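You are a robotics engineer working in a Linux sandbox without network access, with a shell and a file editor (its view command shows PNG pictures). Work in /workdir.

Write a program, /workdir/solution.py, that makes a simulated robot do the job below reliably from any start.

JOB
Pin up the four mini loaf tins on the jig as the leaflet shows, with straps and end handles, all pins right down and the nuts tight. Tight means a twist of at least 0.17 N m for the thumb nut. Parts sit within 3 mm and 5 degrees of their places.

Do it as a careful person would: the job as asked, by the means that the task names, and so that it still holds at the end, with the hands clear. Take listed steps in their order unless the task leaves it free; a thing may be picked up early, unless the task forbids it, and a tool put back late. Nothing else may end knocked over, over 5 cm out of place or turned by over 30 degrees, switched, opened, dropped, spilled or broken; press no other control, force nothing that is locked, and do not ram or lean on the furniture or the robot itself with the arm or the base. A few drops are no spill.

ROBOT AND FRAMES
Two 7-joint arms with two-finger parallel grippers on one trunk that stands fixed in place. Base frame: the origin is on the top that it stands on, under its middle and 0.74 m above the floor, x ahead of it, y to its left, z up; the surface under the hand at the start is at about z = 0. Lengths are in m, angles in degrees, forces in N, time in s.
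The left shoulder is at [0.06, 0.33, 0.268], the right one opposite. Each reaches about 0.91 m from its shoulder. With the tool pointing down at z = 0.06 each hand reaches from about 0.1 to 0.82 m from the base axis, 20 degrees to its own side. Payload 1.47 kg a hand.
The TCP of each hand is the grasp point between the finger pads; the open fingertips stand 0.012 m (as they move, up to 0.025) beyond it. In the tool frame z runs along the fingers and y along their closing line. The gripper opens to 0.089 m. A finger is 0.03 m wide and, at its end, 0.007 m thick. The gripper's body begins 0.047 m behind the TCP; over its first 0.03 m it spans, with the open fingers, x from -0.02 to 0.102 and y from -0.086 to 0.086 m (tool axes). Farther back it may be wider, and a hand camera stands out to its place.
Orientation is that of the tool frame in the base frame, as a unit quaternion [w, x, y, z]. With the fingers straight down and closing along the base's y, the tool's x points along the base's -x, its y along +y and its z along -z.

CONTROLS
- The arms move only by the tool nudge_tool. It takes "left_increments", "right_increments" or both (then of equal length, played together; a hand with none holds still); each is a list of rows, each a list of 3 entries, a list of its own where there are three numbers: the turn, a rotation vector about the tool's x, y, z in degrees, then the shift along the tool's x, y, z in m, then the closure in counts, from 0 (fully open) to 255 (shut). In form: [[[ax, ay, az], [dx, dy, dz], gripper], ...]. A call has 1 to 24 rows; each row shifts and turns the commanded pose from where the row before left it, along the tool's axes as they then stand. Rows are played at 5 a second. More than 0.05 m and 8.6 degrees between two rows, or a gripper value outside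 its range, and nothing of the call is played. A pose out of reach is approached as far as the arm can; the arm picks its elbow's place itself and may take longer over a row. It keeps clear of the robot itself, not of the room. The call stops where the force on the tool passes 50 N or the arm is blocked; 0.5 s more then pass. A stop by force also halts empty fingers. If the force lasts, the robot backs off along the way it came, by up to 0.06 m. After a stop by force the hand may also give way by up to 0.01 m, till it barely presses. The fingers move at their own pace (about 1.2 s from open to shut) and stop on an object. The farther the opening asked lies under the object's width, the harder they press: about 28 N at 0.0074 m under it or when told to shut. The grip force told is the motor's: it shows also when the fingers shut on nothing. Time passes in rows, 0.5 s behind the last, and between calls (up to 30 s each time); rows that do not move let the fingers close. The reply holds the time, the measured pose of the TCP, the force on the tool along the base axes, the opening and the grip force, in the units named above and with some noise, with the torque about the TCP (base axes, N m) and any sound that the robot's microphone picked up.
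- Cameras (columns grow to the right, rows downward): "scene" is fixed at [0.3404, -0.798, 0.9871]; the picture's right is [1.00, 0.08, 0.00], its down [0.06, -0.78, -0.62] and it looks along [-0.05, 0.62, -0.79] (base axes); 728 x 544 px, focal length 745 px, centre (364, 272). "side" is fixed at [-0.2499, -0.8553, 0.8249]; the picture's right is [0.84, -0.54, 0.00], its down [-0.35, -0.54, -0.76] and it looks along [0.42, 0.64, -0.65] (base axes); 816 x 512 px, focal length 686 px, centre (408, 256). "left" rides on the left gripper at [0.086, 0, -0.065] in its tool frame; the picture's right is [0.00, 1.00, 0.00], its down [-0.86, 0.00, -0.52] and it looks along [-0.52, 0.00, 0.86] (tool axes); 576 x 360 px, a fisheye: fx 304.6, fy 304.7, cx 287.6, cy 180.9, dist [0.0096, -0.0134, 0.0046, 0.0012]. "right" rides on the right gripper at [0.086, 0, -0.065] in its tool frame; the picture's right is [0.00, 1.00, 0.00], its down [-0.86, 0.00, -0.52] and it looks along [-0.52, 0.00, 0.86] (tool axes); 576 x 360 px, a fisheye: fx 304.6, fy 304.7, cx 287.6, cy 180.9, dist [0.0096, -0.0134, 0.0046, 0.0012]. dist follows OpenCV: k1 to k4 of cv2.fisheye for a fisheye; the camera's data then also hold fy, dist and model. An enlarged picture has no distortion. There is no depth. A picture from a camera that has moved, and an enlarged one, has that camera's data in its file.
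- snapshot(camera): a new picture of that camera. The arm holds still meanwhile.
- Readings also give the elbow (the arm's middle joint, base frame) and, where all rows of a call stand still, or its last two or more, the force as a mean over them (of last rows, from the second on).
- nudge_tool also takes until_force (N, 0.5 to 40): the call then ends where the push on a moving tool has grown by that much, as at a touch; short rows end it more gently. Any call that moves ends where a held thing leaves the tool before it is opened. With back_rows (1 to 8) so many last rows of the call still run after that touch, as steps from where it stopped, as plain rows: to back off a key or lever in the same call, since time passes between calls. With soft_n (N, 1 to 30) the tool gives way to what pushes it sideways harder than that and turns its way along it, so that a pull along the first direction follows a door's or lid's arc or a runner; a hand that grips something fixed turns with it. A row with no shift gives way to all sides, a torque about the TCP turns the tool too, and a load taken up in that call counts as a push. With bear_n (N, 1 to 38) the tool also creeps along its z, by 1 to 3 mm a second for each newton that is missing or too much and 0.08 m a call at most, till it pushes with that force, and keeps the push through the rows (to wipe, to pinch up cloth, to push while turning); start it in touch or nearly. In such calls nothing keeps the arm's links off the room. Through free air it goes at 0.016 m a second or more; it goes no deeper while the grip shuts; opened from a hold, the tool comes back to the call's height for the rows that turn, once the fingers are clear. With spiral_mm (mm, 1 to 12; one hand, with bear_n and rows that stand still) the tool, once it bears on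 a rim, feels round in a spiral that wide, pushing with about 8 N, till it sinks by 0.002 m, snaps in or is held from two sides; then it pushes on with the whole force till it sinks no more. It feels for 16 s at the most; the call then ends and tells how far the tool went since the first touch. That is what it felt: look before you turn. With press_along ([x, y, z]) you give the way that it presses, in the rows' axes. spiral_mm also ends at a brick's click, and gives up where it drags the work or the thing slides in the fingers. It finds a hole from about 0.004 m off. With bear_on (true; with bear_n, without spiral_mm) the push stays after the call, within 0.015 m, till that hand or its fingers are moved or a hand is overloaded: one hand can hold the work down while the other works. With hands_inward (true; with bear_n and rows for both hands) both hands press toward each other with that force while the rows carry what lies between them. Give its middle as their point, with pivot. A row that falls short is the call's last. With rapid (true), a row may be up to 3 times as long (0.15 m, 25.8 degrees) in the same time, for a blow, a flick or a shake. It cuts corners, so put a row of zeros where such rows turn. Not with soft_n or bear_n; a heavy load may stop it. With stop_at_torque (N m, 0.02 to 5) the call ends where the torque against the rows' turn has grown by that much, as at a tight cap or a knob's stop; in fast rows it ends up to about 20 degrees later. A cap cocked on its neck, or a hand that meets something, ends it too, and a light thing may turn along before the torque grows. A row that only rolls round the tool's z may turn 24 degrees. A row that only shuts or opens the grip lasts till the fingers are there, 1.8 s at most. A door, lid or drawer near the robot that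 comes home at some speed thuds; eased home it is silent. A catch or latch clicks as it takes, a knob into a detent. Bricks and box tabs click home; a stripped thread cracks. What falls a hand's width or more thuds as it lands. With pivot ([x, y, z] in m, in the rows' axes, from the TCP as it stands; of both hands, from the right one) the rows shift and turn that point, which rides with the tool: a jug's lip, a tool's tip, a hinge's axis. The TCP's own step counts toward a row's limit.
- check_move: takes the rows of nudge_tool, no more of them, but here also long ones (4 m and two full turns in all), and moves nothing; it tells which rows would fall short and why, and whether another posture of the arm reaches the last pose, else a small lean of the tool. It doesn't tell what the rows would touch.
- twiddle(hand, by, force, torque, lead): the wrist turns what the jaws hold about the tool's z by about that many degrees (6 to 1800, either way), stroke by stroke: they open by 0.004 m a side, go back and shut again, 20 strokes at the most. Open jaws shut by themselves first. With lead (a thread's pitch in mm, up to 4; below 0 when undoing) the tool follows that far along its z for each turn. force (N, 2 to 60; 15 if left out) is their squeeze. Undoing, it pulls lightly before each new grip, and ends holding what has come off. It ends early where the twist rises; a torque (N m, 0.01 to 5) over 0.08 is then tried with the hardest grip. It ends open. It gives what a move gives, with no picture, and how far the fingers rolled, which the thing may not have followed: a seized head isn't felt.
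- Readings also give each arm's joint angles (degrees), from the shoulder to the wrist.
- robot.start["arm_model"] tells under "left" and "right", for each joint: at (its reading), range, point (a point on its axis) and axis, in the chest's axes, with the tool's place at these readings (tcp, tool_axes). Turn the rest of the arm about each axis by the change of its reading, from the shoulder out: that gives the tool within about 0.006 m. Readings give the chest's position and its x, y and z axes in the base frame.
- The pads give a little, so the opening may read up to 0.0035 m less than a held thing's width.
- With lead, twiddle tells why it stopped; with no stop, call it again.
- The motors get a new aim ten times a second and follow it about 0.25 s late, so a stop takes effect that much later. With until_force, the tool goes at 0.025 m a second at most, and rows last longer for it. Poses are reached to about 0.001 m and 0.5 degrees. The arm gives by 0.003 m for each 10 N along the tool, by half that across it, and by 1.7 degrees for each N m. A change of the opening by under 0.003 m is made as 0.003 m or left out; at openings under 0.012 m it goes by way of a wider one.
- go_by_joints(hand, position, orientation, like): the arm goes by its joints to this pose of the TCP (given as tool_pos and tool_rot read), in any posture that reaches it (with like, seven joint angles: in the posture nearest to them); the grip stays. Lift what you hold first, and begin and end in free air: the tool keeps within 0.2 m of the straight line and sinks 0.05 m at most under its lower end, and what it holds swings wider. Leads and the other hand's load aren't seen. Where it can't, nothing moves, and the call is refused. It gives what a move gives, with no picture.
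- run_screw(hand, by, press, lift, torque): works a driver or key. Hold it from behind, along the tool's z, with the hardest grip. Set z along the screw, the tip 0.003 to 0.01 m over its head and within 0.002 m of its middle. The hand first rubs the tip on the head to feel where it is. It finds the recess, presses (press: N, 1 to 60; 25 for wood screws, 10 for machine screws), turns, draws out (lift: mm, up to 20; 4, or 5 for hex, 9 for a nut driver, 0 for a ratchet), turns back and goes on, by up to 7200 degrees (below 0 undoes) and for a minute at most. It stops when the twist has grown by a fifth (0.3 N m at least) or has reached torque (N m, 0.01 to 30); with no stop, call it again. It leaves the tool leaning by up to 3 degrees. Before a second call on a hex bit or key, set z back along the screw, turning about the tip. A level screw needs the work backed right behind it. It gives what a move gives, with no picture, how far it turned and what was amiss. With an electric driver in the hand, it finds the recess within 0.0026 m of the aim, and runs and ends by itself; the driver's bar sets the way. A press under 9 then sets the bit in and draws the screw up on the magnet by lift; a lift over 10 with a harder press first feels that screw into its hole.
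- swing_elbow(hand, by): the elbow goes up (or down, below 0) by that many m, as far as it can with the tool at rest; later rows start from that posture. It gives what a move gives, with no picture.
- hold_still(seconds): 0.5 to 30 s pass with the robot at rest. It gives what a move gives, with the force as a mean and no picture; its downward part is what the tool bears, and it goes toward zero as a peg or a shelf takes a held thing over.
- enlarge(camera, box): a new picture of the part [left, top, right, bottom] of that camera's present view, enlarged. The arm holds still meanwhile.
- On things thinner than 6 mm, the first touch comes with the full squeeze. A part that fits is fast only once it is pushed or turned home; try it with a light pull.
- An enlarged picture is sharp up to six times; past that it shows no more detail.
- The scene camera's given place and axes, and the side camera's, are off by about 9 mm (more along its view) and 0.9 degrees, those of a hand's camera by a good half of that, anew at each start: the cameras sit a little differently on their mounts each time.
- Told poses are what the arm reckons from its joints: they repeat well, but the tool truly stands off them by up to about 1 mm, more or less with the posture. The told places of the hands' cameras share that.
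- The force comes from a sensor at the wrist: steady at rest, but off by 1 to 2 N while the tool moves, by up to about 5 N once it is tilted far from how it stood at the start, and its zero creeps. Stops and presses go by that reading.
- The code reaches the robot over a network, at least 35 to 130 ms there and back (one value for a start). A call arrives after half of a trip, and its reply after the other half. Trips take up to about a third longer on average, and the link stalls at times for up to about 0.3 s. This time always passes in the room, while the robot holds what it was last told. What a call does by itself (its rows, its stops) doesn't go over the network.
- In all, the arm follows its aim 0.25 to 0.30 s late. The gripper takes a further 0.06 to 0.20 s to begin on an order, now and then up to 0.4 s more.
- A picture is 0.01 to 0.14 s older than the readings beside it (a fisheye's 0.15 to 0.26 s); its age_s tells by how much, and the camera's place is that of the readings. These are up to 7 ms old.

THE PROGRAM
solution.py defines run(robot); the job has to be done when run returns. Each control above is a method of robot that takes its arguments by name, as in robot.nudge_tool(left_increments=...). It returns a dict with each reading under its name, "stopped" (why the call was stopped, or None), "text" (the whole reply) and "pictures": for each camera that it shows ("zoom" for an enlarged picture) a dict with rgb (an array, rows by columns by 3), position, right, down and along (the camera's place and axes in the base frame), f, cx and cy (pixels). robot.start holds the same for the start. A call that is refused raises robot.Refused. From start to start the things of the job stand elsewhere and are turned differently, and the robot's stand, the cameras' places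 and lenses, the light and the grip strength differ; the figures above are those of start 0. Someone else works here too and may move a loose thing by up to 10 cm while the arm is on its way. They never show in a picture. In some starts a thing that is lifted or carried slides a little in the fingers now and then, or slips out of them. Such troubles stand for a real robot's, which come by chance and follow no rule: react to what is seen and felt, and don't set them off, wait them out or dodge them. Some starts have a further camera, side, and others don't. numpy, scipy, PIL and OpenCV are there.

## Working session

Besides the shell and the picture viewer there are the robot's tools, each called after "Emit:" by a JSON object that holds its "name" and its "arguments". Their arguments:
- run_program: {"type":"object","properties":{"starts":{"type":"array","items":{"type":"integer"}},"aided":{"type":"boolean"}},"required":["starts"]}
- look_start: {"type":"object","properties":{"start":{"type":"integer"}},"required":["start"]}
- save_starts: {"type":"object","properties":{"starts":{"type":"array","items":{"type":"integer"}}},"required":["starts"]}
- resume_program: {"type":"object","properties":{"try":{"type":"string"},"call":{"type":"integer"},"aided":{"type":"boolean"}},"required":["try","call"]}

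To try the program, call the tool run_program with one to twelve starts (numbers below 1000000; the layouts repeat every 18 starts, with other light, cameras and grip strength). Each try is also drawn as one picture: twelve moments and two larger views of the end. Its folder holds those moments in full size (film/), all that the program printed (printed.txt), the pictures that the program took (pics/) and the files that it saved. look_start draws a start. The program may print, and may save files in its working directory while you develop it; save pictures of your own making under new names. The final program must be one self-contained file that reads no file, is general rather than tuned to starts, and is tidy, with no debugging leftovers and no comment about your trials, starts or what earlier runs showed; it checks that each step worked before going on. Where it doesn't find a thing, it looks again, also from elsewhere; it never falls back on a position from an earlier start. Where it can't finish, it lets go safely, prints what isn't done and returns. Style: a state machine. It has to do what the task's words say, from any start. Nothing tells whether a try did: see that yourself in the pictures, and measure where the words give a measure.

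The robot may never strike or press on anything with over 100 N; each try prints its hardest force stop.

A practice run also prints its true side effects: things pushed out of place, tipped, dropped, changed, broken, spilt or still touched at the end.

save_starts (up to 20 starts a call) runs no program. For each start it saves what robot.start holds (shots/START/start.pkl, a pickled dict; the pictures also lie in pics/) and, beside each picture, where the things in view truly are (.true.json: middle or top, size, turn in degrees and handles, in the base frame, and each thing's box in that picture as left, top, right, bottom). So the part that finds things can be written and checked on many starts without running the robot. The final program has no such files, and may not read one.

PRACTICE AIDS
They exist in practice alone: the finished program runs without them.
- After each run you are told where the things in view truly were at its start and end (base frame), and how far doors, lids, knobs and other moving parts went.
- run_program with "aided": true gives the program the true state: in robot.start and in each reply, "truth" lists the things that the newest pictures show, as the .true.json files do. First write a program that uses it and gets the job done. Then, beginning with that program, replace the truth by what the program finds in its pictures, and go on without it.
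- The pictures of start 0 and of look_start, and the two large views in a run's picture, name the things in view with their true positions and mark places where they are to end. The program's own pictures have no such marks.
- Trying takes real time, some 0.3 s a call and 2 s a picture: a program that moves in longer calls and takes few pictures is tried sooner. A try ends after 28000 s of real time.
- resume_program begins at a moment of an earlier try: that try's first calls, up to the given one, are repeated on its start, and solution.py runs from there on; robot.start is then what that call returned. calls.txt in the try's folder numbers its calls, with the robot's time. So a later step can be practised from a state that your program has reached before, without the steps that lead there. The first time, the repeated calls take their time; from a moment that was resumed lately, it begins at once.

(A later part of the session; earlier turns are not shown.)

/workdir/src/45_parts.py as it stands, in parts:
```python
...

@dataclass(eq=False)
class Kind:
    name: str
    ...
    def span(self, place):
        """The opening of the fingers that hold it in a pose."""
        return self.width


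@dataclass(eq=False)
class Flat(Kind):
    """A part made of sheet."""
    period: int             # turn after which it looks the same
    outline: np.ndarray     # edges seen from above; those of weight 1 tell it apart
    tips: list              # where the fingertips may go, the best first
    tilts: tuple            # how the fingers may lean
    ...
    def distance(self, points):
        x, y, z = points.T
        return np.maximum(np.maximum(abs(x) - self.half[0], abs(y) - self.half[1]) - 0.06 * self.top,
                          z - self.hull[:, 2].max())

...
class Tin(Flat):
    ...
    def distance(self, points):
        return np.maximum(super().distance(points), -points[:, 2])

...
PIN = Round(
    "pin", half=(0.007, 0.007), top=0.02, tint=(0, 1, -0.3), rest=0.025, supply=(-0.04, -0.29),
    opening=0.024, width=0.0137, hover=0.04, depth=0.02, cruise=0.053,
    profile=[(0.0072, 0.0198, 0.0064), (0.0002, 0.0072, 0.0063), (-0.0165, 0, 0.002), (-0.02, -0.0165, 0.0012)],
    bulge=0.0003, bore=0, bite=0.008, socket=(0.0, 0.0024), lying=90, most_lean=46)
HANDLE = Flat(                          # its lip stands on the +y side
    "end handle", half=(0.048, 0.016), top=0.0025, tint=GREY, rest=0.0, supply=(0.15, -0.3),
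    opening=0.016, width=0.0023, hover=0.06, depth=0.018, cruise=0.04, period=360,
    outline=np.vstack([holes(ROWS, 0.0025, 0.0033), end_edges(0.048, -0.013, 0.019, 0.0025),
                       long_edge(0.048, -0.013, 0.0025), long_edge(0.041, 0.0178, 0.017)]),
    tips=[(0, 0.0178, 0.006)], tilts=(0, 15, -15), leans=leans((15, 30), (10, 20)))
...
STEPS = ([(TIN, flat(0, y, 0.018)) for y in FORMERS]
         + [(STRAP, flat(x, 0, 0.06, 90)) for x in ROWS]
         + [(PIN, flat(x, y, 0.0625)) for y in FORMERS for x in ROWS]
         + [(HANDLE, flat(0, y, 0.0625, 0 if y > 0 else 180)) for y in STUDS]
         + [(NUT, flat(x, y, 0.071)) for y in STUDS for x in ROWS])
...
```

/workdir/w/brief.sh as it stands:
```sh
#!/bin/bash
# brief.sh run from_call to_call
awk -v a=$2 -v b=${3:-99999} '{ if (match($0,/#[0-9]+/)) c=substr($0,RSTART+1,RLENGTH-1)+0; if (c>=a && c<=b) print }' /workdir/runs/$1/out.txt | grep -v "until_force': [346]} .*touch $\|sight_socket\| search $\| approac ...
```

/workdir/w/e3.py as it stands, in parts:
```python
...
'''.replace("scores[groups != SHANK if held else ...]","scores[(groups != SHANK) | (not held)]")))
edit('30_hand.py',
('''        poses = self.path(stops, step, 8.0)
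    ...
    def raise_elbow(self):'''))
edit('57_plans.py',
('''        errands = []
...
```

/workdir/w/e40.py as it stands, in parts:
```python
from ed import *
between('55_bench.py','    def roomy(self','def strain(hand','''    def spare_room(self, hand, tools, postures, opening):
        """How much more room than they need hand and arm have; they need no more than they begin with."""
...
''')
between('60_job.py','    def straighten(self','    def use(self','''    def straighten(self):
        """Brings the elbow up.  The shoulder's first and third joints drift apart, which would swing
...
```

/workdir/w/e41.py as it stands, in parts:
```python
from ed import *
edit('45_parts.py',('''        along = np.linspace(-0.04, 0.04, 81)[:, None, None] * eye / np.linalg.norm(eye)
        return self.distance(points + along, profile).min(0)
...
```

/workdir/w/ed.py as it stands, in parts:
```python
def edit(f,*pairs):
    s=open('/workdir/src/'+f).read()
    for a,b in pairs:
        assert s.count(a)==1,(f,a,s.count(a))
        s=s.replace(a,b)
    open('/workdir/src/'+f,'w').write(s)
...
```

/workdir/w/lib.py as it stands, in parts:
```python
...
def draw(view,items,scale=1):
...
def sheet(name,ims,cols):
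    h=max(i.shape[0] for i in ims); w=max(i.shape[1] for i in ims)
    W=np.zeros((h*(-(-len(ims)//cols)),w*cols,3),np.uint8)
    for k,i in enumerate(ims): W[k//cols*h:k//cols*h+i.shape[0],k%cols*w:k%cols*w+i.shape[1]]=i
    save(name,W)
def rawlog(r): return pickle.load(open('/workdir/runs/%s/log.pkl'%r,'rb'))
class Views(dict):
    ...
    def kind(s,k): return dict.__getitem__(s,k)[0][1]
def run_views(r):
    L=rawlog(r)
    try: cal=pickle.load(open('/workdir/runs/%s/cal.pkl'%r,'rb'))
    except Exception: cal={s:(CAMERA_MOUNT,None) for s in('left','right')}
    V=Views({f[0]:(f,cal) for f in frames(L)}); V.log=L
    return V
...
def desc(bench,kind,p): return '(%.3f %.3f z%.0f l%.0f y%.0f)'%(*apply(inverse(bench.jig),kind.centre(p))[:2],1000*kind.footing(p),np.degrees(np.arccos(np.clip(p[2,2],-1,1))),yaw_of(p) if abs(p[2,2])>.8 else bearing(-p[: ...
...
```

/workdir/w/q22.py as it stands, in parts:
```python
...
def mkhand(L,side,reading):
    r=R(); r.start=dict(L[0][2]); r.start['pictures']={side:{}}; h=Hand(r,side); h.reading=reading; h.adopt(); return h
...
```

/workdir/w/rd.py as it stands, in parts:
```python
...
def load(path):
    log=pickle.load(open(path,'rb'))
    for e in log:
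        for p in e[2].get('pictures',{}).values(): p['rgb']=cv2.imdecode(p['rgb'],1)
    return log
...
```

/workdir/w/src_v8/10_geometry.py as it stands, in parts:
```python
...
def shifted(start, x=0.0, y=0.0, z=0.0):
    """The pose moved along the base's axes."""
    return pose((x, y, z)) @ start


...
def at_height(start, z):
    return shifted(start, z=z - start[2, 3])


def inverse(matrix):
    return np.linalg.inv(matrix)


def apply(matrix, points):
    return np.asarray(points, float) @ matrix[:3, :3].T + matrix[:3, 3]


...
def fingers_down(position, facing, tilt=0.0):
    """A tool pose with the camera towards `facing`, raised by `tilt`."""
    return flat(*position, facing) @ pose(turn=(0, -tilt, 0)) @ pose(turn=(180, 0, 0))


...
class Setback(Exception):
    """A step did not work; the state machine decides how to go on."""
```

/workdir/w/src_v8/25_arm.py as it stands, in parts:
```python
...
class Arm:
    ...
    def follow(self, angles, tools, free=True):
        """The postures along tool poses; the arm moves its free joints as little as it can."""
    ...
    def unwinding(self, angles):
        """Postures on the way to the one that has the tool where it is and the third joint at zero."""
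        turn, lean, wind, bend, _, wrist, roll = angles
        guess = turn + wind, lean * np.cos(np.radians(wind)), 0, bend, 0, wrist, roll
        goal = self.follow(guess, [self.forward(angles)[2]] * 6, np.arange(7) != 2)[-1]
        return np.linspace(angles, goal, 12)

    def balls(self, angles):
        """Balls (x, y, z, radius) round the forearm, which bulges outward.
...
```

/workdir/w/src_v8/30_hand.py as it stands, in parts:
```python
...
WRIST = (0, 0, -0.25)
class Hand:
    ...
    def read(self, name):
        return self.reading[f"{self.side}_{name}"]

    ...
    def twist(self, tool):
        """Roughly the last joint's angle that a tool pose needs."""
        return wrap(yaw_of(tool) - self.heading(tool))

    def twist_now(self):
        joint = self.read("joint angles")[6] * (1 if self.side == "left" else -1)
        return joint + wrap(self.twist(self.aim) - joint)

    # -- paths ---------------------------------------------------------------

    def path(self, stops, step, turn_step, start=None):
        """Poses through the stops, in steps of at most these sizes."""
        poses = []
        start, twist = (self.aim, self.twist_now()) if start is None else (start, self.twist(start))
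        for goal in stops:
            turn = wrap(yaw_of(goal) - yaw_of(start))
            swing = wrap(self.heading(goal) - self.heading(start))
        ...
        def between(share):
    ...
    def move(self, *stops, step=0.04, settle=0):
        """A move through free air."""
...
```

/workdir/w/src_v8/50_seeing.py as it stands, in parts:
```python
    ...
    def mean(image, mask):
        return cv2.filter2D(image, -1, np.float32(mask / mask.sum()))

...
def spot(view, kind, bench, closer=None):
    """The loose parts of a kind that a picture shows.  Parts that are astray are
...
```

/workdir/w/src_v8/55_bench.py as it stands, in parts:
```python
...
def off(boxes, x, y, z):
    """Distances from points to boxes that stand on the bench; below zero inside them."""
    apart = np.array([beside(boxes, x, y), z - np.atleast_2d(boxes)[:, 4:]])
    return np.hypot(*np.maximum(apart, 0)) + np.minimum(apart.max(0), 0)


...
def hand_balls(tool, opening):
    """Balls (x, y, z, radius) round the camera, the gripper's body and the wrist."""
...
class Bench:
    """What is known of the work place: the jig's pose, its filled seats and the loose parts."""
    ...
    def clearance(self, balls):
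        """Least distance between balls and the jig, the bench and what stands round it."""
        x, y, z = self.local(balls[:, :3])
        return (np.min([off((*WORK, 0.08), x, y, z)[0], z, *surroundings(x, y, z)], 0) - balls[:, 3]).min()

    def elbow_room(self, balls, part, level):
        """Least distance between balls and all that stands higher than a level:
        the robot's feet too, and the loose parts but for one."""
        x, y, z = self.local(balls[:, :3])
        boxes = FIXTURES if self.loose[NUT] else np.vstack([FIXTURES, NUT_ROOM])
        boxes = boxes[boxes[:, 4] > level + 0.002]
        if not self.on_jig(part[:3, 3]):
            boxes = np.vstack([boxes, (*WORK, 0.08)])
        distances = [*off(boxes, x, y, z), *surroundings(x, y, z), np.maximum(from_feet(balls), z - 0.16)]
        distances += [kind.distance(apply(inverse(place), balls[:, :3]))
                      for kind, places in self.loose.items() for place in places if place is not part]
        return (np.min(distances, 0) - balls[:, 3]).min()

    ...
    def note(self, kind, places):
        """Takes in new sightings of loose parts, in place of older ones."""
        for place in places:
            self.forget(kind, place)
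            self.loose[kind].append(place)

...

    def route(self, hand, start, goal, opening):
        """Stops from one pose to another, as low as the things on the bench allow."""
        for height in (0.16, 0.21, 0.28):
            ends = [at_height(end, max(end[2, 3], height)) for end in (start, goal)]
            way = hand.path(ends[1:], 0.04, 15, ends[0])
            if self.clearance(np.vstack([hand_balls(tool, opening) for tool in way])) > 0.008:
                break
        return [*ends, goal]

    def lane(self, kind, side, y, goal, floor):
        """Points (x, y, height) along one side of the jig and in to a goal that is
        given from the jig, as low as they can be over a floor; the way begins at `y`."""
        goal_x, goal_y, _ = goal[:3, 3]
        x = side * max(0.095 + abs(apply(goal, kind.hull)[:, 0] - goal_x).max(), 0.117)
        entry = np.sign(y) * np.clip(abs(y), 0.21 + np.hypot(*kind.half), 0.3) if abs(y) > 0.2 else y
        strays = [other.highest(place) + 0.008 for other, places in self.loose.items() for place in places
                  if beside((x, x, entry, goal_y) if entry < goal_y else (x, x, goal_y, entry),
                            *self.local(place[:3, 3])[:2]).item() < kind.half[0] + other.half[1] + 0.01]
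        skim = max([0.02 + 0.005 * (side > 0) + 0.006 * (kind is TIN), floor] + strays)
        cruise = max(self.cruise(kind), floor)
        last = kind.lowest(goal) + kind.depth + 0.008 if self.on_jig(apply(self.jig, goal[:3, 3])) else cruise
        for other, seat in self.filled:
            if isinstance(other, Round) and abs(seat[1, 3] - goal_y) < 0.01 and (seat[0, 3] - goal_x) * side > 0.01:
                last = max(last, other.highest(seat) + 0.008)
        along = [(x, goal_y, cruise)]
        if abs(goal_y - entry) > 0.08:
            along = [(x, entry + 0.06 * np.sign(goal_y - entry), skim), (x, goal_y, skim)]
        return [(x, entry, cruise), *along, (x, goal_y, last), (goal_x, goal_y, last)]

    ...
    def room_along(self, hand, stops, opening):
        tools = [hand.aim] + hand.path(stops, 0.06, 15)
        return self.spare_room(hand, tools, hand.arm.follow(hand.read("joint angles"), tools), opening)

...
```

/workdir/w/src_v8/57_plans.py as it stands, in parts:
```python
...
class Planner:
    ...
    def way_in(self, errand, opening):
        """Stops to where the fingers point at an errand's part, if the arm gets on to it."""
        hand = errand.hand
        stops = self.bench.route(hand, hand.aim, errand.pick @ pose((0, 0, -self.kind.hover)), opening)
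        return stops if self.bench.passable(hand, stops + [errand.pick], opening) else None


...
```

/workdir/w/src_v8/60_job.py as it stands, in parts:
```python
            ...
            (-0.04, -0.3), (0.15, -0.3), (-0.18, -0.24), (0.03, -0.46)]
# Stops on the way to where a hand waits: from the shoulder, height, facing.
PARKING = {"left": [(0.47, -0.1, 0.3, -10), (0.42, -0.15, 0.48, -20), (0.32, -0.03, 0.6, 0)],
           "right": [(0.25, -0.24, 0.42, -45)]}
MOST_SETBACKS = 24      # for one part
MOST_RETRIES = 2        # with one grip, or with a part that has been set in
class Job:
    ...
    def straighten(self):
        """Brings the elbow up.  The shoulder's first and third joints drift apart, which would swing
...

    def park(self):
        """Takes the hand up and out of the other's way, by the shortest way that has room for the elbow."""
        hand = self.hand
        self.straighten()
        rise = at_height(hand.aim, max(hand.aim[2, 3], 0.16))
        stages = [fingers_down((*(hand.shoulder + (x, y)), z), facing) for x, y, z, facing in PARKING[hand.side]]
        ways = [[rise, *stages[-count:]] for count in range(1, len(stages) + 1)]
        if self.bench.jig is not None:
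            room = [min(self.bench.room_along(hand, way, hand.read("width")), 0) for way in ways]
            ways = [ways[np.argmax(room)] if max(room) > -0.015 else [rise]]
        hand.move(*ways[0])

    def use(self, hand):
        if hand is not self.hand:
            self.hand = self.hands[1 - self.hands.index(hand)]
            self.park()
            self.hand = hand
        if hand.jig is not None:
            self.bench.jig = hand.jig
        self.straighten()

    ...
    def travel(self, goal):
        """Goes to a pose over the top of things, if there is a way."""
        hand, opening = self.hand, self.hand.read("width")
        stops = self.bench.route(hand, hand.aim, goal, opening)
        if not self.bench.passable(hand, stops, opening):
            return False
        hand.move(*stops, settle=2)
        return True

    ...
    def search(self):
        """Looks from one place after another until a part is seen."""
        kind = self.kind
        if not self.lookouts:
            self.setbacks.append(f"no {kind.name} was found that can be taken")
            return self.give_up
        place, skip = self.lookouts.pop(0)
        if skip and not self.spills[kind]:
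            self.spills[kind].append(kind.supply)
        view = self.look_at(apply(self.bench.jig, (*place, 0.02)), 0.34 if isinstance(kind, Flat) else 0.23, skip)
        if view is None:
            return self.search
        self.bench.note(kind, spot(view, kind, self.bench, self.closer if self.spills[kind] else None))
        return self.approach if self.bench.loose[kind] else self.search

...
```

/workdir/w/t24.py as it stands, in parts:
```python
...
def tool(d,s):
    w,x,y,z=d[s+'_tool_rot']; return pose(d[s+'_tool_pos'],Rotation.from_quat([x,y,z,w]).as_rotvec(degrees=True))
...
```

```bash
cd /workdir; grep -h "passed its limit" runs/0[23]*/out.txt | grep -v recover | cut -c1-190; grep -c touch_top runs/02[458]*/out.txt runs/033*/out.txt | awk -F: '{s+=$2} END {print s}'; n=$(grep -n "======== 13" runs/033_start218/out.txt | head -1 | cut -d: -f1); sed -n "$n,\$p" runs/033_start218/out.txt | grep -v "no way\|park room" | cut -c1-200 | head -120
```

```text
      #161 nudge_tool {} [0.2788, 0.7245, 0.0947] F [-0.5, -1.1, 0.0] w 0.0626 row 1 (left): the force on the tool passed its limit at 50 N (the readings are from after  
      #203 nudge_tool {} [0.2333, 0.7238, 0.1116] F [0.1, -1.5, -0.6] w 0.0634 row 1 (left): the force on the tool passed its limit at 50 N (the readings are from after  
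      #366 nudge_tool {'until_force': 6} [0.3338, 0.1663, 0.1075] F [0.2, 0.0, 0.6] w 0.0045 row 9 (left): the force on the tool passed its limit at 50 N (the readings are from after  
      #399 nudge_tool {} [0.3222, -0.002, 0.1405] F [-0.2, 0.1, -0.1] w 0.0136 row 17 (right): the force on the tool passed its limit at 50 N (the readings are from afte 
      #421 nudge_tool {} [0.2607, -0.0087, 0.1445] F [0.0, -0.2, 0.3] w 0.0136 row 5 (right): the force on the tool passed its limit at 50 N (the readings are from after 
496
 567.7 #406 next_step ======== 13 pin [0.032 0.117]
 567.7 #406 approach 
      #406 to_seat 0 errands []
      #416 to_lay_by 24 errands [('l', 0.5), ('l', 0.7), ('l', 0.7)]
      #420 look 0.79 d [-0.8  0.3  0. ] (0.112 -0.261 z0 l90 y174) 
 577.8 #422 grasp left part (0.112 -0.261 z0 l90 y174) facing -6 lean 0 cost 0.52 -> LAYBY [0.11 0.39 0.01] -90 0 
      #423 nudge_tool {'until_force': 5} [0.413, -0.2112, 0.0431] F [0.8, 0.6, 1.3] w 0.0248 row 6 (left): touch 
 579.7 #423 recover !!!!!!!! the fingers met something on the way to the pin
 581.0 #425 search 
      #432 spot (0.113 -0.261 z-0 l90 y175)
 586.1 #432 approach 
      #432 to_seat 0 errands []
      #435 unwind left [ 36.  21.  24. 104. -13.  42.   8.] -> [ 58.  20.  -1. 104.   1.  41.  -1.] miss 0.9 deg, tool off 0.5 mm, 1.3 s 
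      #449 to_lay_by 24 errands [('l', 0.8), ('l', 1.0), ('l', 1.0)]
      #453 look 0.82 d [0.4 0.5 0. ] (0.113 -0.261 z0 l90 y174) 
 603.0 #455 grasp left part (0.113 -0.261 z0 l90 y174) facing 174 lean -0 cost 0.80 -> LAYBY [0.11 0.39 0.01] 90 -0 
      #456 nudge_tool {'until_force': 5} [0.4146, -0.2104, 0.0429] F [0.6, 0.2, 1.6] w 0.0248 row 6 (left): touch 
 604.8 #456 recover !!!!!!!! the fingers met something on the way to the pin
 606.1 #458 search 
      #461 unwind left [  43.   40.   21.   71.  -14.   72. -122.] -> [  55.   38.    2.   71.   -2.   71. -128.] miss 2.4 deg, tool off 0.5 mm, 1.1 s 
      #468 spot (0.112 -0.261 z-0 l90 y175)
 615.6 #468 approach 
      #468 to_seat 0 errands []
      #471 unwind left [ 73.  21. -18. 104.   9.  41.  -6.] -> [ 57.  20.   1. 104.  -1.  41.   1.] miss 1.2 deg, tool off 0.4 mm, 1.2 s 
      #485 to_lay_by 24 errands [('l', 1.2), ('l', 1.5), ('l', 1.8)]
      #489 look 0.78 d [0.  0.2 0. ] (0.112 -0.261 z0 l90 y174) 
 629.8 #491 grasp left part (0.112 -0.261 z0 l90 y174) facing -6 lean 15 cost 1.21 -> LAYBY [0.11 0.39 0.01] -90 15 
      #492 nudge_tool {'until_force': 5} [0.4134, -0.2116, 0.0451] F [1.2, 1.0, 3.0] w 0.0241 row 5 (left): touch 
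 631.4 #492 recover !!!!!!!! the fingers met something on the way to the pin
 632.7 #494 search 
      #501 spot (0.112 -0.261 z-0 l90 y174)
 637.2 #501 approach 
      #501 to_seat 0 errands []
      #515 to_lay_by 24 errands [('l', 1.5), ('l', 1.9), ('l', 2.1)]
      #520 look 0.80 d [ 1.1 -0.5 -0. ] (0.113 -0.261 z-0 l90 y175) 
 653.0 #522 grasp left part (0.113 -0.261 z-0 l90 y175) facing 175 lean -15 cost 1.50 -> LAYBY [0.11 0.39 0.01] 90 -15 
      #523 nudge_tool {'until_force': 5} [0.4159, -0.2112, 0.0457] F [0.9, 1.2, 2.8] w 0.0245 row 6 (left): touch 
 654.8 #523 recover !!!!!!!! the fingers met something on the way to the pin
 656.2 #525 search 
      #528 unwind left [  45.   31.   21.   87.  -28.   58. -109.] -> [  62.   29.   -1.   88.  -15.   55. -116.] miss 0.9 deg, tool off 0.7 mm, 1.3 s 
      #535 spot (0.112 -0.261 z-0 l90 y174)
 666.1 #535 approach 
      #535 to_seat 0 errands []
      #538 unwind left [ 72.  20. -15. 104.   8.  41.  -5.] -> [ 57.  20.   1. 104.  -1.  41.   1.] miss 1.1 deg, tool off 0.6 mm, 1.2 s 
      #552 to_lay_by 24 errands [('l', 1.9), ('l', 2.1), ('r', 4.1)]
      #556 look 0.81 d [-0.9  0.1  0. ] (0.111 -0.261 z0 l90 y175) 
 682.6 #558 grasp left part (0.111 -0.261 z0 l90 y175) facing -5 lean -15 cost 1.85 -> LAYBY [0.11 0.39 0.01] -90 -15 
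      #559 nudge_tool {'until_force': 5} [0.4127, -0.2115, 0.0458] F [0.1, 0.4, 1.2] w 0.0245 row 6 (left): touch 
 684.3 #559 recover !!!!!!!! the fingers met something on the way to the pin
 685.7 #561 search 
      #568 spot (0.113 -0.261 z-0 l90 y176)
 691.2 #568 approach 
      #568 to_seat 0 errands []
      #582 to_lay_by 24 errands [('l', 2.1), ('r', 4.1), ('r', 4.2)]
      #586 look 0.79 d [ 0. -0.  0.] (0.113 -0.261 z0 l90 y175) 
 706.1 #588 grasp left part (0.113 -0.261 z0 l90 y175) facing 175 lean 15 cost 2.09 -> LAYBY [0.11 0.39 0.01] 90 15 
      #589 nudge_tool {'until_force': 5} [0.4148, -0.2111, 0.0459] F [0.5, 0.4, 1.7] w 0.0245 row 6 (left): touch 
 707.8 #589 recover !!!!!!!! the fingers met something on the way to the pin
 709.1 #591 search 
      #594 unwind left [  42.   57.   28.   41.  -11.   94. -126.] -> [  51.   56.    3.   40.    9.   94. -133.] miss 2.6 deg, tool off 0.2 mm, 1.3 s 
      #601 spot (0.112 -0.261 z-0 l90 y175)
 718.3 #601 approach 
      #601 to_seat 0 errands []
      #604 unwind left [ 80.  22. -25. 104.  13.  42.  -9.] -> [ 57.  20.   1. 104.  -1.  41.   1.] miss 1.2 deg, tool off 0.3 mm, 1.4 s 
      #618 to_lay_by 24 errands [('r', 4.1), ('r', 4.2), ('l', 4.5)]
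      #622 look 0.79 d [ 0.1  0.2 -0. ] (0.112 -0.261 z-0 l90 y174) 
 734.3 #624 grasp left part (0.112 -0.261 z-0 l90 y174) facing -6 lean 0 cost 4.52 -> LAYBY [0.11 0.39 0.01] -90 0 
      #625 nudge_tool {'until_force': 5} [0.4139, -0.2107, 0.0427] F [0.8, 0.4, 1.7] w 0.0241 row 6 (left): touch 
 736.0 #625 recover !!!!!!!! the fingers met something on the way to the pin
 737.3 #627 search 
      #634 spot (0.112 -0.261 z-0 l90 y175)
 742.4 #634 approach 
      #634 to_seat 0 errands []
      #648 to_lay_by 24 errands [('r', 4.1), ('r', 4.2), ('l', 4.7)]
      #652 look 0.68 d [ 0.  0. -0.] (0.112 -0.261 z-0 l90 y174) 
 756.4 #654 grasp left part (0.112 -0.261 z-0 l90 y174) facing -6 lean 35 cost 4.68 -> LAYBY [0.   0.39 0.01] 0 35 
      #655 nudge_tool {'until_force': 5} [0.4023, -0.2106, 0.0462] F [1.1, 2.4, 2.9] w 0.0248 row 5 (left): touch 
 757.9 #655 recover !!!!!!!! the fingers met something on the way to the pin
 759.2 #657 search 
      #660 unwind left [ 89.  24. -25. 104. -32.  40.  84.] -> [ 67.  22.   0. 103. -45.  46.  91.] miss 0.2 deg, tool off 0.2 mm, 1.3 s 
      #667 spot (0.112 -0.261 z-0 l90 y175)
 767.1 #667 approach 
      #667 to_seat 0 errands []
      #670 unwind left [ 36.  21.  24. 104. -12.  41.   8.] -> [ 56.  20.   2. 104.   0.  41.  -0.] miss 1.7 deg, tool off 0.7 mm, 1.2 s 
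      #684 to_lay_by 24 errands [('r', 4.1), ('r', 4.2), ('r', 4.7)]
      #688 look 0.81 d [ 0.6 -0.1  0. ] (0.113 -0.261 z0 l90 y175) 
 784.7 #690 grasp left part (0.113 -0.261 z0 l90 y175) facing 175 lean -0 cost 4.79 -> LAYBY [0.11 0.39 0.01] 90 -0 
      #691 nudge_tool {'until_force': 5} [0.4145, -0.2102, 0.0427] F [0.4, 1.0, 1.4] w 0.0248 row 6 (left): touch 
 786.4 #691 recover !!!!!!!! the fingers met something on the way to the pin
 787.6 #693 search 
      #696 unwind left [  42.   40.   23.   71.  -15.   72. -121.] -> [  55.   38.    2.   71.   -1.   71. -128.] miss 2.2 deg, tool off 0.8 mm, 1.2 s 
      #703 spot (0.112 -0.261 z-0 l90 y173)
 796.9 #703 approach 
      #703 to_seat 0 errands []
      #706 unwind left [ 74.  21. -18. 104.   9.  41.  -6.] -> [ 57.  20.   1. 104.  -1.  41.   1.] miss 0.9 deg, tool off 0.5 mm, 1.2 s 
      #720 to_lay_by 24 errands [('r', 4.1), ('r', 4.2), ('r', 4.7)]
      #724 unwind right [ 11. -31. -36. 106. -18.  99.  21.] -> [-42. -22.  -1. 107.  -0.  95.   1.] miss 1.4 deg, tool off 0.7 mm, 1.8 s 
      #728 look 0.81 d [-0.7  0.3  0. ] (0.113 -0.260 z0 l90 y174) 
 821.3 #730 grasp right part (0.113 -0.260 z0 l90 y174) facing -6 lean -15 cost 4.13 -> LAYBY [0.11 0.29 0.01] -90 -15 
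      #731 nudge_tool {'until_force': 5} [0.4127, -0.2105, 0.0449] F [-1.0, -0.5, 1.7] w 0.0241 row 5 (right): touch 
 822.9 #731 recover !!!!!!!! the fingers met something on the way to the pin
 824.2 #733 search 
      #736 unwind right [-19.  -3.  34. 126.   7.  70.  17.] -> [ 13.  -3.   2. 126.   6.  70.  18.] miss 2.2 deg, tool off 0.0 mm, 1.5 s 
      #744 spot (0.113 -0.261 z-0 l90 y176)
 831.5 #744 approach 
      #744 to_seat 0 errands []
      #752 to_lay_by 24 errands [('r', 4.2), ('r', 4.2), ('r', 4.3)]
      #757 look 0.78 d [-0.2  0.5 -0. ] (0.113 -0.261 z-0 l90 y174) 
 847.0 #759 grasp right part (0.113 -0.261 z-0 l90 y174) facing 174 lean 15 cost 4.20 -> LAYBY [0.11 0.29 0.01] 90 15 
      #760 nudge_tool {'until_force': 5} [0.4127, -0.2105, 0.0451] F [-1.0, -0.5, 1.2] w 0.0248 row 5 (right): touch 
 848.6 #760 recover !!!!!!!! the fingers met something on the way to the pin
 849.9 #762 search 
      #771 spot (0.113 -0.260 z-0 l90 y177)
 858.3 #771 approach 
      #771 to_seat 0 errands []
      #779 to_lay_by 24 errands [('r', 4.2), ('r', 4.3), ('r', 4.5)]
      #800 look 0.80 d [-0.3  0.5  0. ] (0.113 -0.260 z0 l90 y174) 
 871.7 #802 grasp right part (0.113 -0.260 z0 l90 y174) facing -6 lean 0 cost 4.21 -> LAYBY [0.   0.29 0.01] -30 -0 
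      #803 nudge_tool {'until_force': 5} [0.4133, -0.2104, 0.0423] F [0.2, 0.4, 1.4] w 0.0248 row 5 (right): touch 
 873.3 #803 recover !!!!!!!! the fingers met something on the way to the pin
```

```bash
cd /workdir/w; cat > q28.py <<'E'
from lib import *
import time
r='033_start218'; V=run_views(r); ims=[]
for k in [k for k in V if V.kind(k)=='snapshot' and k>250][:9]:
    view,jig=V[k][:2]; b=Bench(); b.jig=jig; b.filled=STEPS[:13]; t=time.time()
    H=spot(view,HANDLE,b); print(k,[desc(b,HANDLE,p) for p in H],'%.1fs'%(time.time()-t))
    if len(ims)<2: ims.append(draw(view,[(HANDLE.outline,p,'',(255,0,0)) for p in H]))
ims.append(V[420][0].lens['rgb'][::1,::1]); ims.append(V[453][0].lens['rgb'])
sheet('v1.png',ims,2)
E
python3 q28.py
```

```text
262 ['(0.189 -0.334 z-0 l0 y-190)', '(0.131 -0.231 z-0 l0 y-195)'] 0.6s
429 ['(0.189 -0.335 z-0 l0 y-191)', '(0.131 -0.231 z-0 l0 y-195)'] 0.5s
465 ['(0.188 -0.335 z-0 l0 y-192)', '(0.131 -0.231 z-0 l0 y-195)'] 0.5s
498 ['(0.188 -0.335 z-0 l0 y-192)', '(0.131 -0.231 z-0 l0 y-195)'] 0.4s
532 ['(0.188 -0.335 z-0 l0 y-192)', '(0.131 -0.231 z-0 l0 y-195)'] 0.4s
565 ['(0.188 -0.335 z-0 l0 y-192)', '(0.131 -0.232 z-0 l0 y-195)'] 0.5s
598 ['(0.188 -0.335 z-0 l0 y-192)', '(0.131 -0.232 z-0 l0 y-195)'] 0.5s
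631 ['(0.188 -0.335 z-0 l0 y-191)', '(0.131 -0.232 z-0 l0 y-195)'] 0.5s
664 ['(0.188 -0.335 z-0 l0 y-192)', '(0.132 -0.232 z-0 l0 y-196)'] 0.4s
```

View /workdir/w/v1.png

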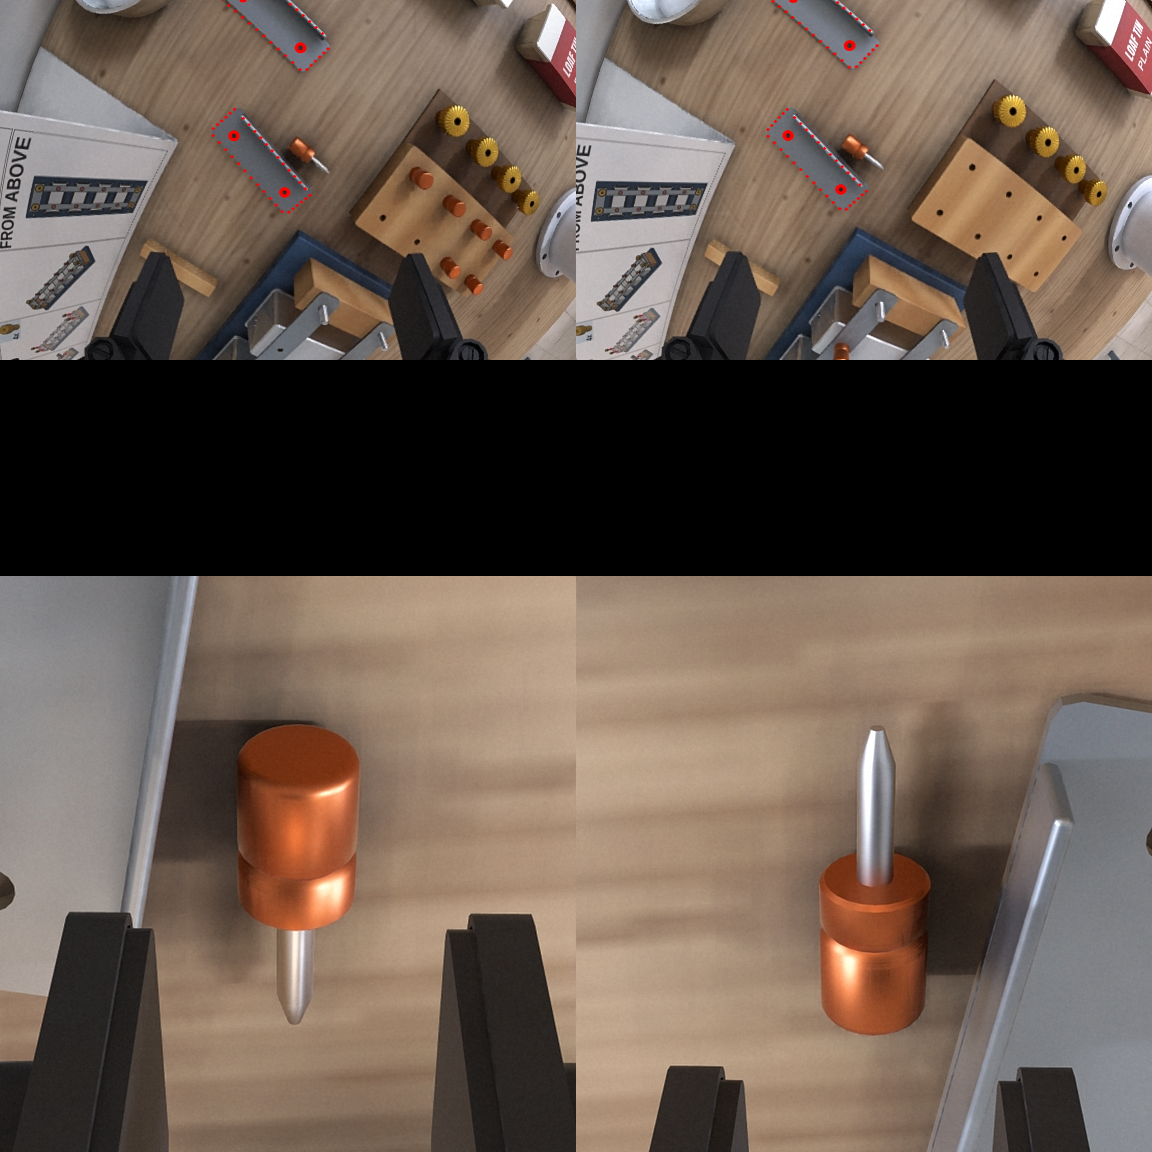

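```bash
cd /workdir/w; cat > e42.py <<'E'
from ed import *
edit('30_hand.py',('''    # -- paths ----''','''    def stretched(self, tool):
        """A pose moved out from the shoulder until the upper arm does not lean back."""
        outward = apply(tool, WRIST)[:2] - self.shoulder
        way = outward * max(0.47 / np.linalg.norm(outward) - 1, 0)
        return at_height(shifted(tool, *way), min(tool[2, 3], 0.45))

    # -- paths ----'''))
between('55_bench.py','    def route(self','    def lane(self','''    def route(self, hand, goal, opening):
        """A hand's stops to a pose, as low as the things on the bench allow: straight
        there, or with the arm stretched if that keeps the elbow off the side wall."""
        for height in (0.16, 0.21, 0.28):
            first, last = (at_height(end, max(end[2, 3], height)) for end in (hand.aim, goal))
            way = hand.path([last], 0.04, 15, first)
            if self.clearance(np.vstack([hand_balls(tool, opening) for tool in way])) > 0.008:
                break
        straight, detour = [first, last, goal], [first, hand.stretched(first), hand.stretched(last), last, goal]
        room = self.room_along(hand, straight, opening)
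        return detour if room < 0 and self.room_along(hand, detour, opening) > room + 0.001 else straight

''')
edit('55_bench.py',('distances += [kind.distance(apply(inverse(place), balls[:, :3]))','distances += [kind.obstacle(apply(inverse(place), balls[:, :3]))'))
edit('57_plans.py',('self.bench.route(hand, hand.aim, errand.pick','self.bench.route(hand, errand.pick'))
edit('45_parts.py',('''        return self.width


@dataclass(eq=False)
class Flat''','''        return self.width

    def obstacle(self, points):
        """Distances from points in its frame to what stands in the way of the fingers."""
        return self.distance(points)


@dataclass(eq=False)
class Flat'''),('''@dataclass(eq=False)
class Round''','''class Handle(Flat):
    """An end handle: a plate with a lip on its +y side."""

    def obstacle(self, points):
        return off((-0.044, 0.044, 0.0165, 0.019, 0.017), *points.T)[0]


@dataclass(eq=False)
class Round'''),('HANDLE = Flat(                          # its lip stands on the +y side','HANDLE = Handle('))
between('60_job.py','    def park(self','    def use(self','''    def park(self):
        """Takes the hand up and out of the other's way."""
        hand, bench = self.hand, self.bench
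        x, y, z, facing = PARKING[hand.side]
        stops = [fingers_down((*(hand.shoulder + (x, y)), z), facing)]
        self.straighten()
        if bench.jig is not None:
            stops = bench.route(hand, stops[0], hand.read("width"))
            if bench.room_along(hand, stops, hand.read("width")) < -0.012:
                raise Setback(f"the {hand.side} arm had no room to draw back")
        hand.move(*stops)

''')
between('60_job.py','# Stops on the way to where','MOST_SETBACKS = 24','''# Where a hand waits: place from its shoulder, height, facing.
PARKING = {"left": (0.32, -0.03, 0.6, 0), "right": (0.25, -0.24, 0.42, -45)}
''')
edit('60_job.py',('self.bench.route(hand, hand.aim, goal, opening)','self.bench.route(hand, goal, opening)'),
('''        self.bench.note(kind, spot(view, kind, self.bench, self.closer if self.spills[kind] else None))
''','''        if kind is PIN and self.spills[kind]:       # it may have rolled up to a handle
            self.bench.note(HANDLE, spot(view, HANDLE, self.bench))
        self.bench.note(kind, spot(view, kind, self.bench, self.closer if self.spills[kind] else None))
'''))
E
python3 e42.py; cat > q29.py <<'E'
from q22 import *
cases=[]; parks=[]
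for r in sorted(glob.glob('../runs/02[45689]_*')+glob.glob('../runs/03[23]_*')):
    r=os.path.basename(r); cal=pickle.load(open('/workdir/runs/%s/cal.pkl'%r,'rb')); b=Bench(); b.jig=cal['left'][1]
    if b.jig[1,3]>0: continue
    L=rawlog(r)
    got=[(i,d) for i,(n,k,d,_) in enumerate(L) if n=='nudge_tool' and 'left_increments' in k and 0.115<d['left_tool_pos'][2]<0.4 and abs(d['left_joint angles'][2])<60]
    for i,d in got[::3]:
        h=mkhand(L,'left',d); a=np.array(h.read('joint angles'))
        if abs(a[2])>15:
            h.aim=at_height(h.aim,max(h.aim[2,3],0.18)); a=h.arm.follow(a,[h.aim]*2)[-1]; a=h.arm.unwinding(a)[-1]
        h.reading=dict(d); h.reading['left_joint angles']=a
        cases.append((r,i,h,b))
    parks+=[mkhand(L,'left',d) for i,(n,k,d,_) in enumerate(L) if 'left_tool_pos' in d and n!='start' and d['left_tool_pos'][2]>0.59 and abs(d['left_joint angles'][2])<45 and ('left_increments' in k or k.get('hand')=='left') and n!='check_move'][:6]
print(len(cases),len(parks))
out=[];back=[]
for n,(r,i,h,b) in enumerate(cases):
    goal=fingers_down((*(h.shoulder + (0.32,-0.03)), 0.6), 0); s=b.route(h,goal,0.04); room=b.room_along(h,s,0.04); out.append((room,len(s)>3))
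    if room<-0.001: print('park',r,i,h.aim[:3,3].round(2),np.round(h.read('joint angles')),len(s),round(1000*room))
    p=parks[n%len(parks)]; s=b.route(p,h.aim,0.04); room=b.room_along(p,s,0.04); back.append((room,len(s)>3))
    if room<0: print('   back',r,i,h.aim[:3,3].round(2),np.round(p.read('joint angles')),len(s),round(1000*room))
for v in(out,back): v=np.array(v); print(np.round(1000*np.percentile(v[:,0],[0,5,25,50])),v[:,1].mean())
E
time python3 q29.py
```

```text
159 43
park 024_start108 231 [ 0.26 -0.09  0.12] [ 65.   1.   0. 140. -12.  25.  30.] 5 -5
park 024_start108 237 [ 0.27 -0.09  0.13] [ 64.  -1.   1. 140. -12.  26.  30.] 5 -4
   back 024_start108 241 [ 0.27 -0.09  0.13] [ 35.  -4. -27.  52.  -2. 131.   7.] 5 -1
   back 024_start108 345 [0.26 0.07 0.18] [ 21.  -2. -14.  51.  -1. 131.   6.] 5 -44
   back 024_start108 349 [0.27 0.07 0.18] [ 24.  -4. -16.  52.  -1. 131.   6.] 5 0
   back 024_start126 324 [0.27 0.07 0.18] [ 29.  -3. -22.  52.  -2. 131.   7.] 5 -5
   back 024_start126 342 [0.33 0.07 0.18] [ 26.  -3. -18.  52.  -1. 131.   7.] 5 -10
park 028_start180 243 [ 0.26 -0.09  0.18] [ 65.  -6.   0. 136.  -8.  37.  26.] 5 -3
park 033_start216 220 [ 0.27 -0.17  0.12] [ 78.  20. -11. 110.   5.  50. -26.] 5 -1
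park 033_start216 359 [0.27 0.07 0.12] [ 58. -16.  -6. 153.  -2.  43.  53.] 5 -4
park 033_start216 365 [0.27 0.07 0.13] [ 57. -18.  -6. 152.  -2.  46.  53.] 5 -3
park 033_start216 369 [0.27 0.07 0.13] [ 56. -17.  -5. 153.  -2.  44.  54.] 5 -3
   back 033_start216 451 [0.23 0.03 0.18] [ 29.  -3. -22.  51.  -2. 131.   7.] 5 -21
park 033_start234 267 [ 0.26 -0.08  0.12] [ 64.   1.   1. 141. -11.  24.  29.] 5 -2
park 033_start234 362 [0.27 0.07 0.12] [ 58. -16.  -6. 153.  -3.  43.  54.] 5 -3
park 033_start234 368 [0.27 0.07 0.13] [ 57. -18.  -6. 152.  -2.  46.  54.] 5 -4
park 033_start234 372 [0.27 0.07 0.13] [ 57. -17.  -5. 152.  -2.  45.  54.] 5 -2
[-5. -2.  3.  6.] 0.9433962264150944
[-44.   1.   5.   8.] 0.7232704402515723
real	0m15.513s
user	0m15.386s
sys	0m0.288s
```

```bash
cd /workdir/w; W=190 ./brief.sh 033_start230 385 432 | grep -v "no way"; echo; W=190 ./brief.sh 033_start216 644 670 | grep -v "no way"; echo;  W=190 ./brief.sh 033_start226 585 758 | grep -v "no way\|unwind" | head -120
```

```text
      #385 spot (0.195 -0.360 z-0 l0 y-164) (0.184 -0.290 z-0 l0 y-179)
      #385 to_seat 20 errands [('r', 0.9), ('r', 1.2), ('r', 1.6)]
         park room left 2 111.4
         park room left 3 97.1
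         park room left 4 43.2
      #389 unwind right [ 11. -31. -37. 106. -18.  99.  21.] -> [-43. -22.  -1. 107.  -0.  95.   1.] miss 1.3 deg, tool off 0.5 mm, 1.9 s 
      #393 look 0.95 d [-1.   0.4  0. ]  
 543.3 #395 grasp right part (0.182 -0.290 z0 l0 y-178) facing 2 lean 0 cost 0.94 -> seat 0 0 
 548.1 #398 carry w 0.0025 f 24.0
      route [(0.143, -0.29, 0.04), (0.143, -0.23, 0.025), (0.143, -0.176, 0.025), (0.143, -0.176, 0.088), (-0.0, -0.176, 0.088), (0.0, -0.176, 0.088)]
      #401 in_grip 0.79 d [-0.4  0.1  1.1] [-0.1  0.2 -0.3] 
      #406 nudge_tool {'bear_n': 8, 'spiral_mm': 3.5} [0.2992, -0.1458, 0.0968] F [-1.6, 11.6, 3.9] w 0.0028 None ['the right tool went since the first touch:[-0.0012, -0.0025, -0.0009]']
 576.8 #406 recover !!!!!!!! the end handle did not go onto its seat
 578.6 #408 carry w 0.0028 f 24.6
      route [(-0.0, -0.178, 0.1), (-0.0, -0.176, 0.1), (0.0, -0.176, 0.088)]
 580.4 #410 recover !!!!!!!! the right arm did not get there (it fell short)
 582.1 #412 carry w 0.0025 f 25.0
      route [(-0.143, -0.18, 0.09), (-0.143, -0.176, 0.09), (-0.143, -0.176, 0.088), (-0.0, -0.176, 0.088), (0.0, -0.176, 0.088)]
      #415 in_grip 0.77 d [-0.1  0.  -2.9] [-0.1 -0.3  0.1] 
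 591.9 #419 check [0.2999, -0.1436, 0.0975]
      #421 look 0.50 d [-0.7 -0.   0. ]  
 593.5 #421 next_step ======== 15 end handle [0.    0.176]
      #421 to_seat 10 errands [('r', 2.7), ('r', 3.2), ('r', 3.3)]
      #424 unwind right [  4. -36.  32. 153.  20.  60.  20.] -> [ 36. -30.   1. 153.   1.  57.  37.] miss 1.3 deg, tool off 0.3 mm, 1.4 s 
      #428 look 0.96 d [-0.8  0.6  0. ]  
 601.1 #430 grasp right part (0.193 -0.360 z0 l0 y-163) facing 17 lean -0 cost 2.68 -> seat 180 0 

      #644 look 0.51 d [-0.3  0.  -0. ]  
 809.6 #644 next_step ======== 15 end handle [0.    0.176]
      #644 to_seat 10 errands [('r', 2.5), ('r', 3.2), ('r', 3.2)]
      #648 look 0.96 d [-0.8 -1.3 -0. ]  
 814.6 #650 grasp right part (0.193 -0.308 z-0 l0 y-180) facing 0 lean 0 cost 2.53 -> seat 180 0 
 818.1 #652 recover !!!!!!!! the fingers did not close on the end handle
      #660 spot (0.188 -0.398 z-0 l0 y-200)
      #660 to_seat 10 errands [('r', 2.9), ('r', 3.5), ('r', 4.0)]
      #664 look 0.96 d [-0.1 -0.1 -0. ] (0.188 -0.398 z-0 l0 y-200) 
 832.8 #666 grasp right part (0.188 -0.398 z-0 l0 y-200) facing -20 lean 0 cost 2.89 -> seat 180 0 
 838.6 #669 carry w 0.0025 f 17.7
      route [(0.143, -0.3, 0.06), (0.143, -0.24, 0.06), (0.143, 0.176, 0.06), (0.143, 0.176, 0.088), (-0.0, 0.176, 0.088), (-0.0, 0.176, 0.088)]

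      #586 twiddle {'hand': 'left', 'by': 1800, 'lead': 1.0, 'torque': 0.25, 'force': 15} [0.2684, 0.6261, 0.108] F [0.8, -0.1, -0.1] w 0.0364 the twist at the wrist rose to the torque asked
1247.0 #586 check [0.2684, 0.6261, 0.108]
      #591 touch_top 0.5
1254.1 #591 next_step ======== 19 thumb nut [0.032 0.176]
      #591 to_seat 0 errands []
      #602 to_lay_by 10 errands [('l', 1.1), ('l', 1.2), ('l', 1.2)]
      #606 look 0.90 d [ 0.3 -0.2 -0. ] (0.065 -0.349 z-0 l90 y-123) 
1266.8 #608 grasp left part (0.065 -0.349 z-0 l90 y-123) facing 237 lean 15 cost 1.10 -> LAYBY [0.11 0.29 0.01] -30 -2 
1272.1 #611 carry w 0.0249 f 19.7
      route [(0.124, -0.3, 0.04), (0.124, -0.24, 0.025), (0.124, 0.29, 0.025), (0.124, 0.29, 0.04), (0.11, 0.29, 0.04), (0.11, 0.29, 0.017)]
1281.6 #614 lay_by 
1285.2 #616 recover !!!!!!!! the thumb nut had to be gripped afresh
      #623 spot (0.091 0.300 z0 l73 y-30)
      #623 to_seat 2 errands [('l', 1.9), ('l', 2.0)]
      #630 look 0.89 d [-0.2 -0.6 -0.1] (0.091 0.300 z0 l73 y-30) 
1302.4 #632 grasp left part (0.091 0.300 z0 l73 y-30) facing -30 lean 45 cost 1.93 -> seat -45 -28 
1307.4 #635 carry w 0.0249 f 19.6
      route [(0.117, 0.289, 0.04), (0.117, 0.229, 0.025), (0.117, 0.176, 0.025), (0.117, 0.176, 0.088), (0.032, 0.176, 0.088), (0.032, 0.176, 0.088)]
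      #637 nudge_tool {} [0.4251, 0.6185, 0.1015] F [0.3, -0.5, -0.2] w 0.0 row 18 (left): the held thing left the tool 
1311.8 #637 recover !!!!!!!!  row 18 (left hand): the held thing left the tool
      #646 spot (0.097 0.184 z0 l73 y44)
      #646 to_seat 0 errands []
      #657 to_lay_by 3 errands [('l', 0.7), ('l', 1.5), ('l', 2.8)]
      #661 look 0.90 d [-0.1  0.4 -0.3] (0.097 0.184 z-0 l73 y44) 
1331.8 #663 grasp left part (0.097 0.184 z-0 l73 y44) facing 44 lean -0 cost 0.71 -> LAYBY [0.   0.39 0.01] 60 -0 
1336.9 #666 carry w 0.0249 f 19.5
      route [(0.0, 0.39, 0.04), (0.0, 0.39, 0.017)]
1339.9 #668 lay_by 
1343.7 #670 recover !!!!!!!! the thumb nut had to be gripped afresh
      #677 spot (-0.009 0.372 z0 l73 y60)
      #677 to_seat 2 errands [('l', 2.1), ('l', 2.4)]
      #687 to_lay_by 10 errands [('l', 0.1), ('l', 0.3), ('l', 0.3)]
      #694 look 0.88 d [ 0.1  0.6 -0.2] (-0.009 0.373 z-0 l73 y60) 
1367.5 #696 grasp left part (-0.009 0.373 z-0 l73 y60) facing 60 lean -0 cost 0.10 -> LAYBY [0.   0.39 0.01] 30 -0 
1372.3 #699 carry w 0.0249 f 20.0
      route [(0.0, 0.39, 0.04), (0.0, 0.39, 0.017)]
1374.5 #701 lay_by 
1378.1 #703 recover !!!!!!!! the thumb nut had to be gripped afresh
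      #715 spot (-0.018 0.380 z-0 l73 y30)
      #715 to_seat 2 errands [('l', 2.2), ('l', 2.3)]
      #722 look 0.88 d [ 0.  -0.4  0.1] (-0.018 0.380 z-0 l73 y30) 
1401.8 #724 grasp left part (-0.018 0.380 z-0 l73 y30) facing 30 lean 55 cost 2.17 -> seat -0 -18 
1406.6 #727 carry w 0.0249 f 20.0
      route [(0.117, 0.3, 0.06), (0.117, 0.24, 0.06), (0.117, 0.176, 0.06), (0.117, 0.176, 0.088), (0.032, 0.176, 0.088), (0.032, 0.176, 0.088)]
      #730 in_grip 0.41 d [ 0.   0.1 -0.9] [0.1 1.2 0. ] 
1412.3 #730 recover !!!!!!!! the thumb nut was not made out between the fingers
1415.3 #732 carry w 0.0249 f 19.6
      route [(0.117, 0.176, 0.09), (0.117, 0.176, 0.09), (0.117, 0.176, 0.088), (0.032, 0.176, 0.088), (0.032, 0.176, 0.088)]
      #735 in_grip 0.49 d [ 0.1  0.1 -0.9] [0.1 1.1 0. ] 
1424.7 #739 tighten 
      #742 twiddle {'hand': 'left', 'by': 1800, 'lead': 1.0, 'torque': 0.25, 'force': 15} [0.332, 0.6259, 0.1132] F [1.0, -0.1, -0.4] w 0.0381 None ['fingers rolled:1010.0', 'strokes:7']
      #744 twiddle {'hand': 'left', 'by': 1800, 'lead': 1.0, 'torque': 0.25, 'force': 15} [0.3318, 0.626, 0.1104] F [0.8, -0.3, -0.2] w 0.0381 None ['fingers rolled:900.0', 'strokes:6']
      #746 twiddle {'hand': 'left', 'by': 1800, 'lead': 1.0, 'torque': 0.25, 'force': 15} [0.3325, 0.6259, 0.1091] F [0.8, -0.3, -0.3] w 0.0375 the twist at the wrist rose to the torque aske
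1599.1 #746 check [0.3325, 0.6259, 0.1091]
      #751 touch_top 0.1
1606.2 #751 next_step 
1606.2 #751 retreat 
         park room left 2 178.6
         park room left 3 96.8
         park room left 4 43.1
END t 1615.4
```

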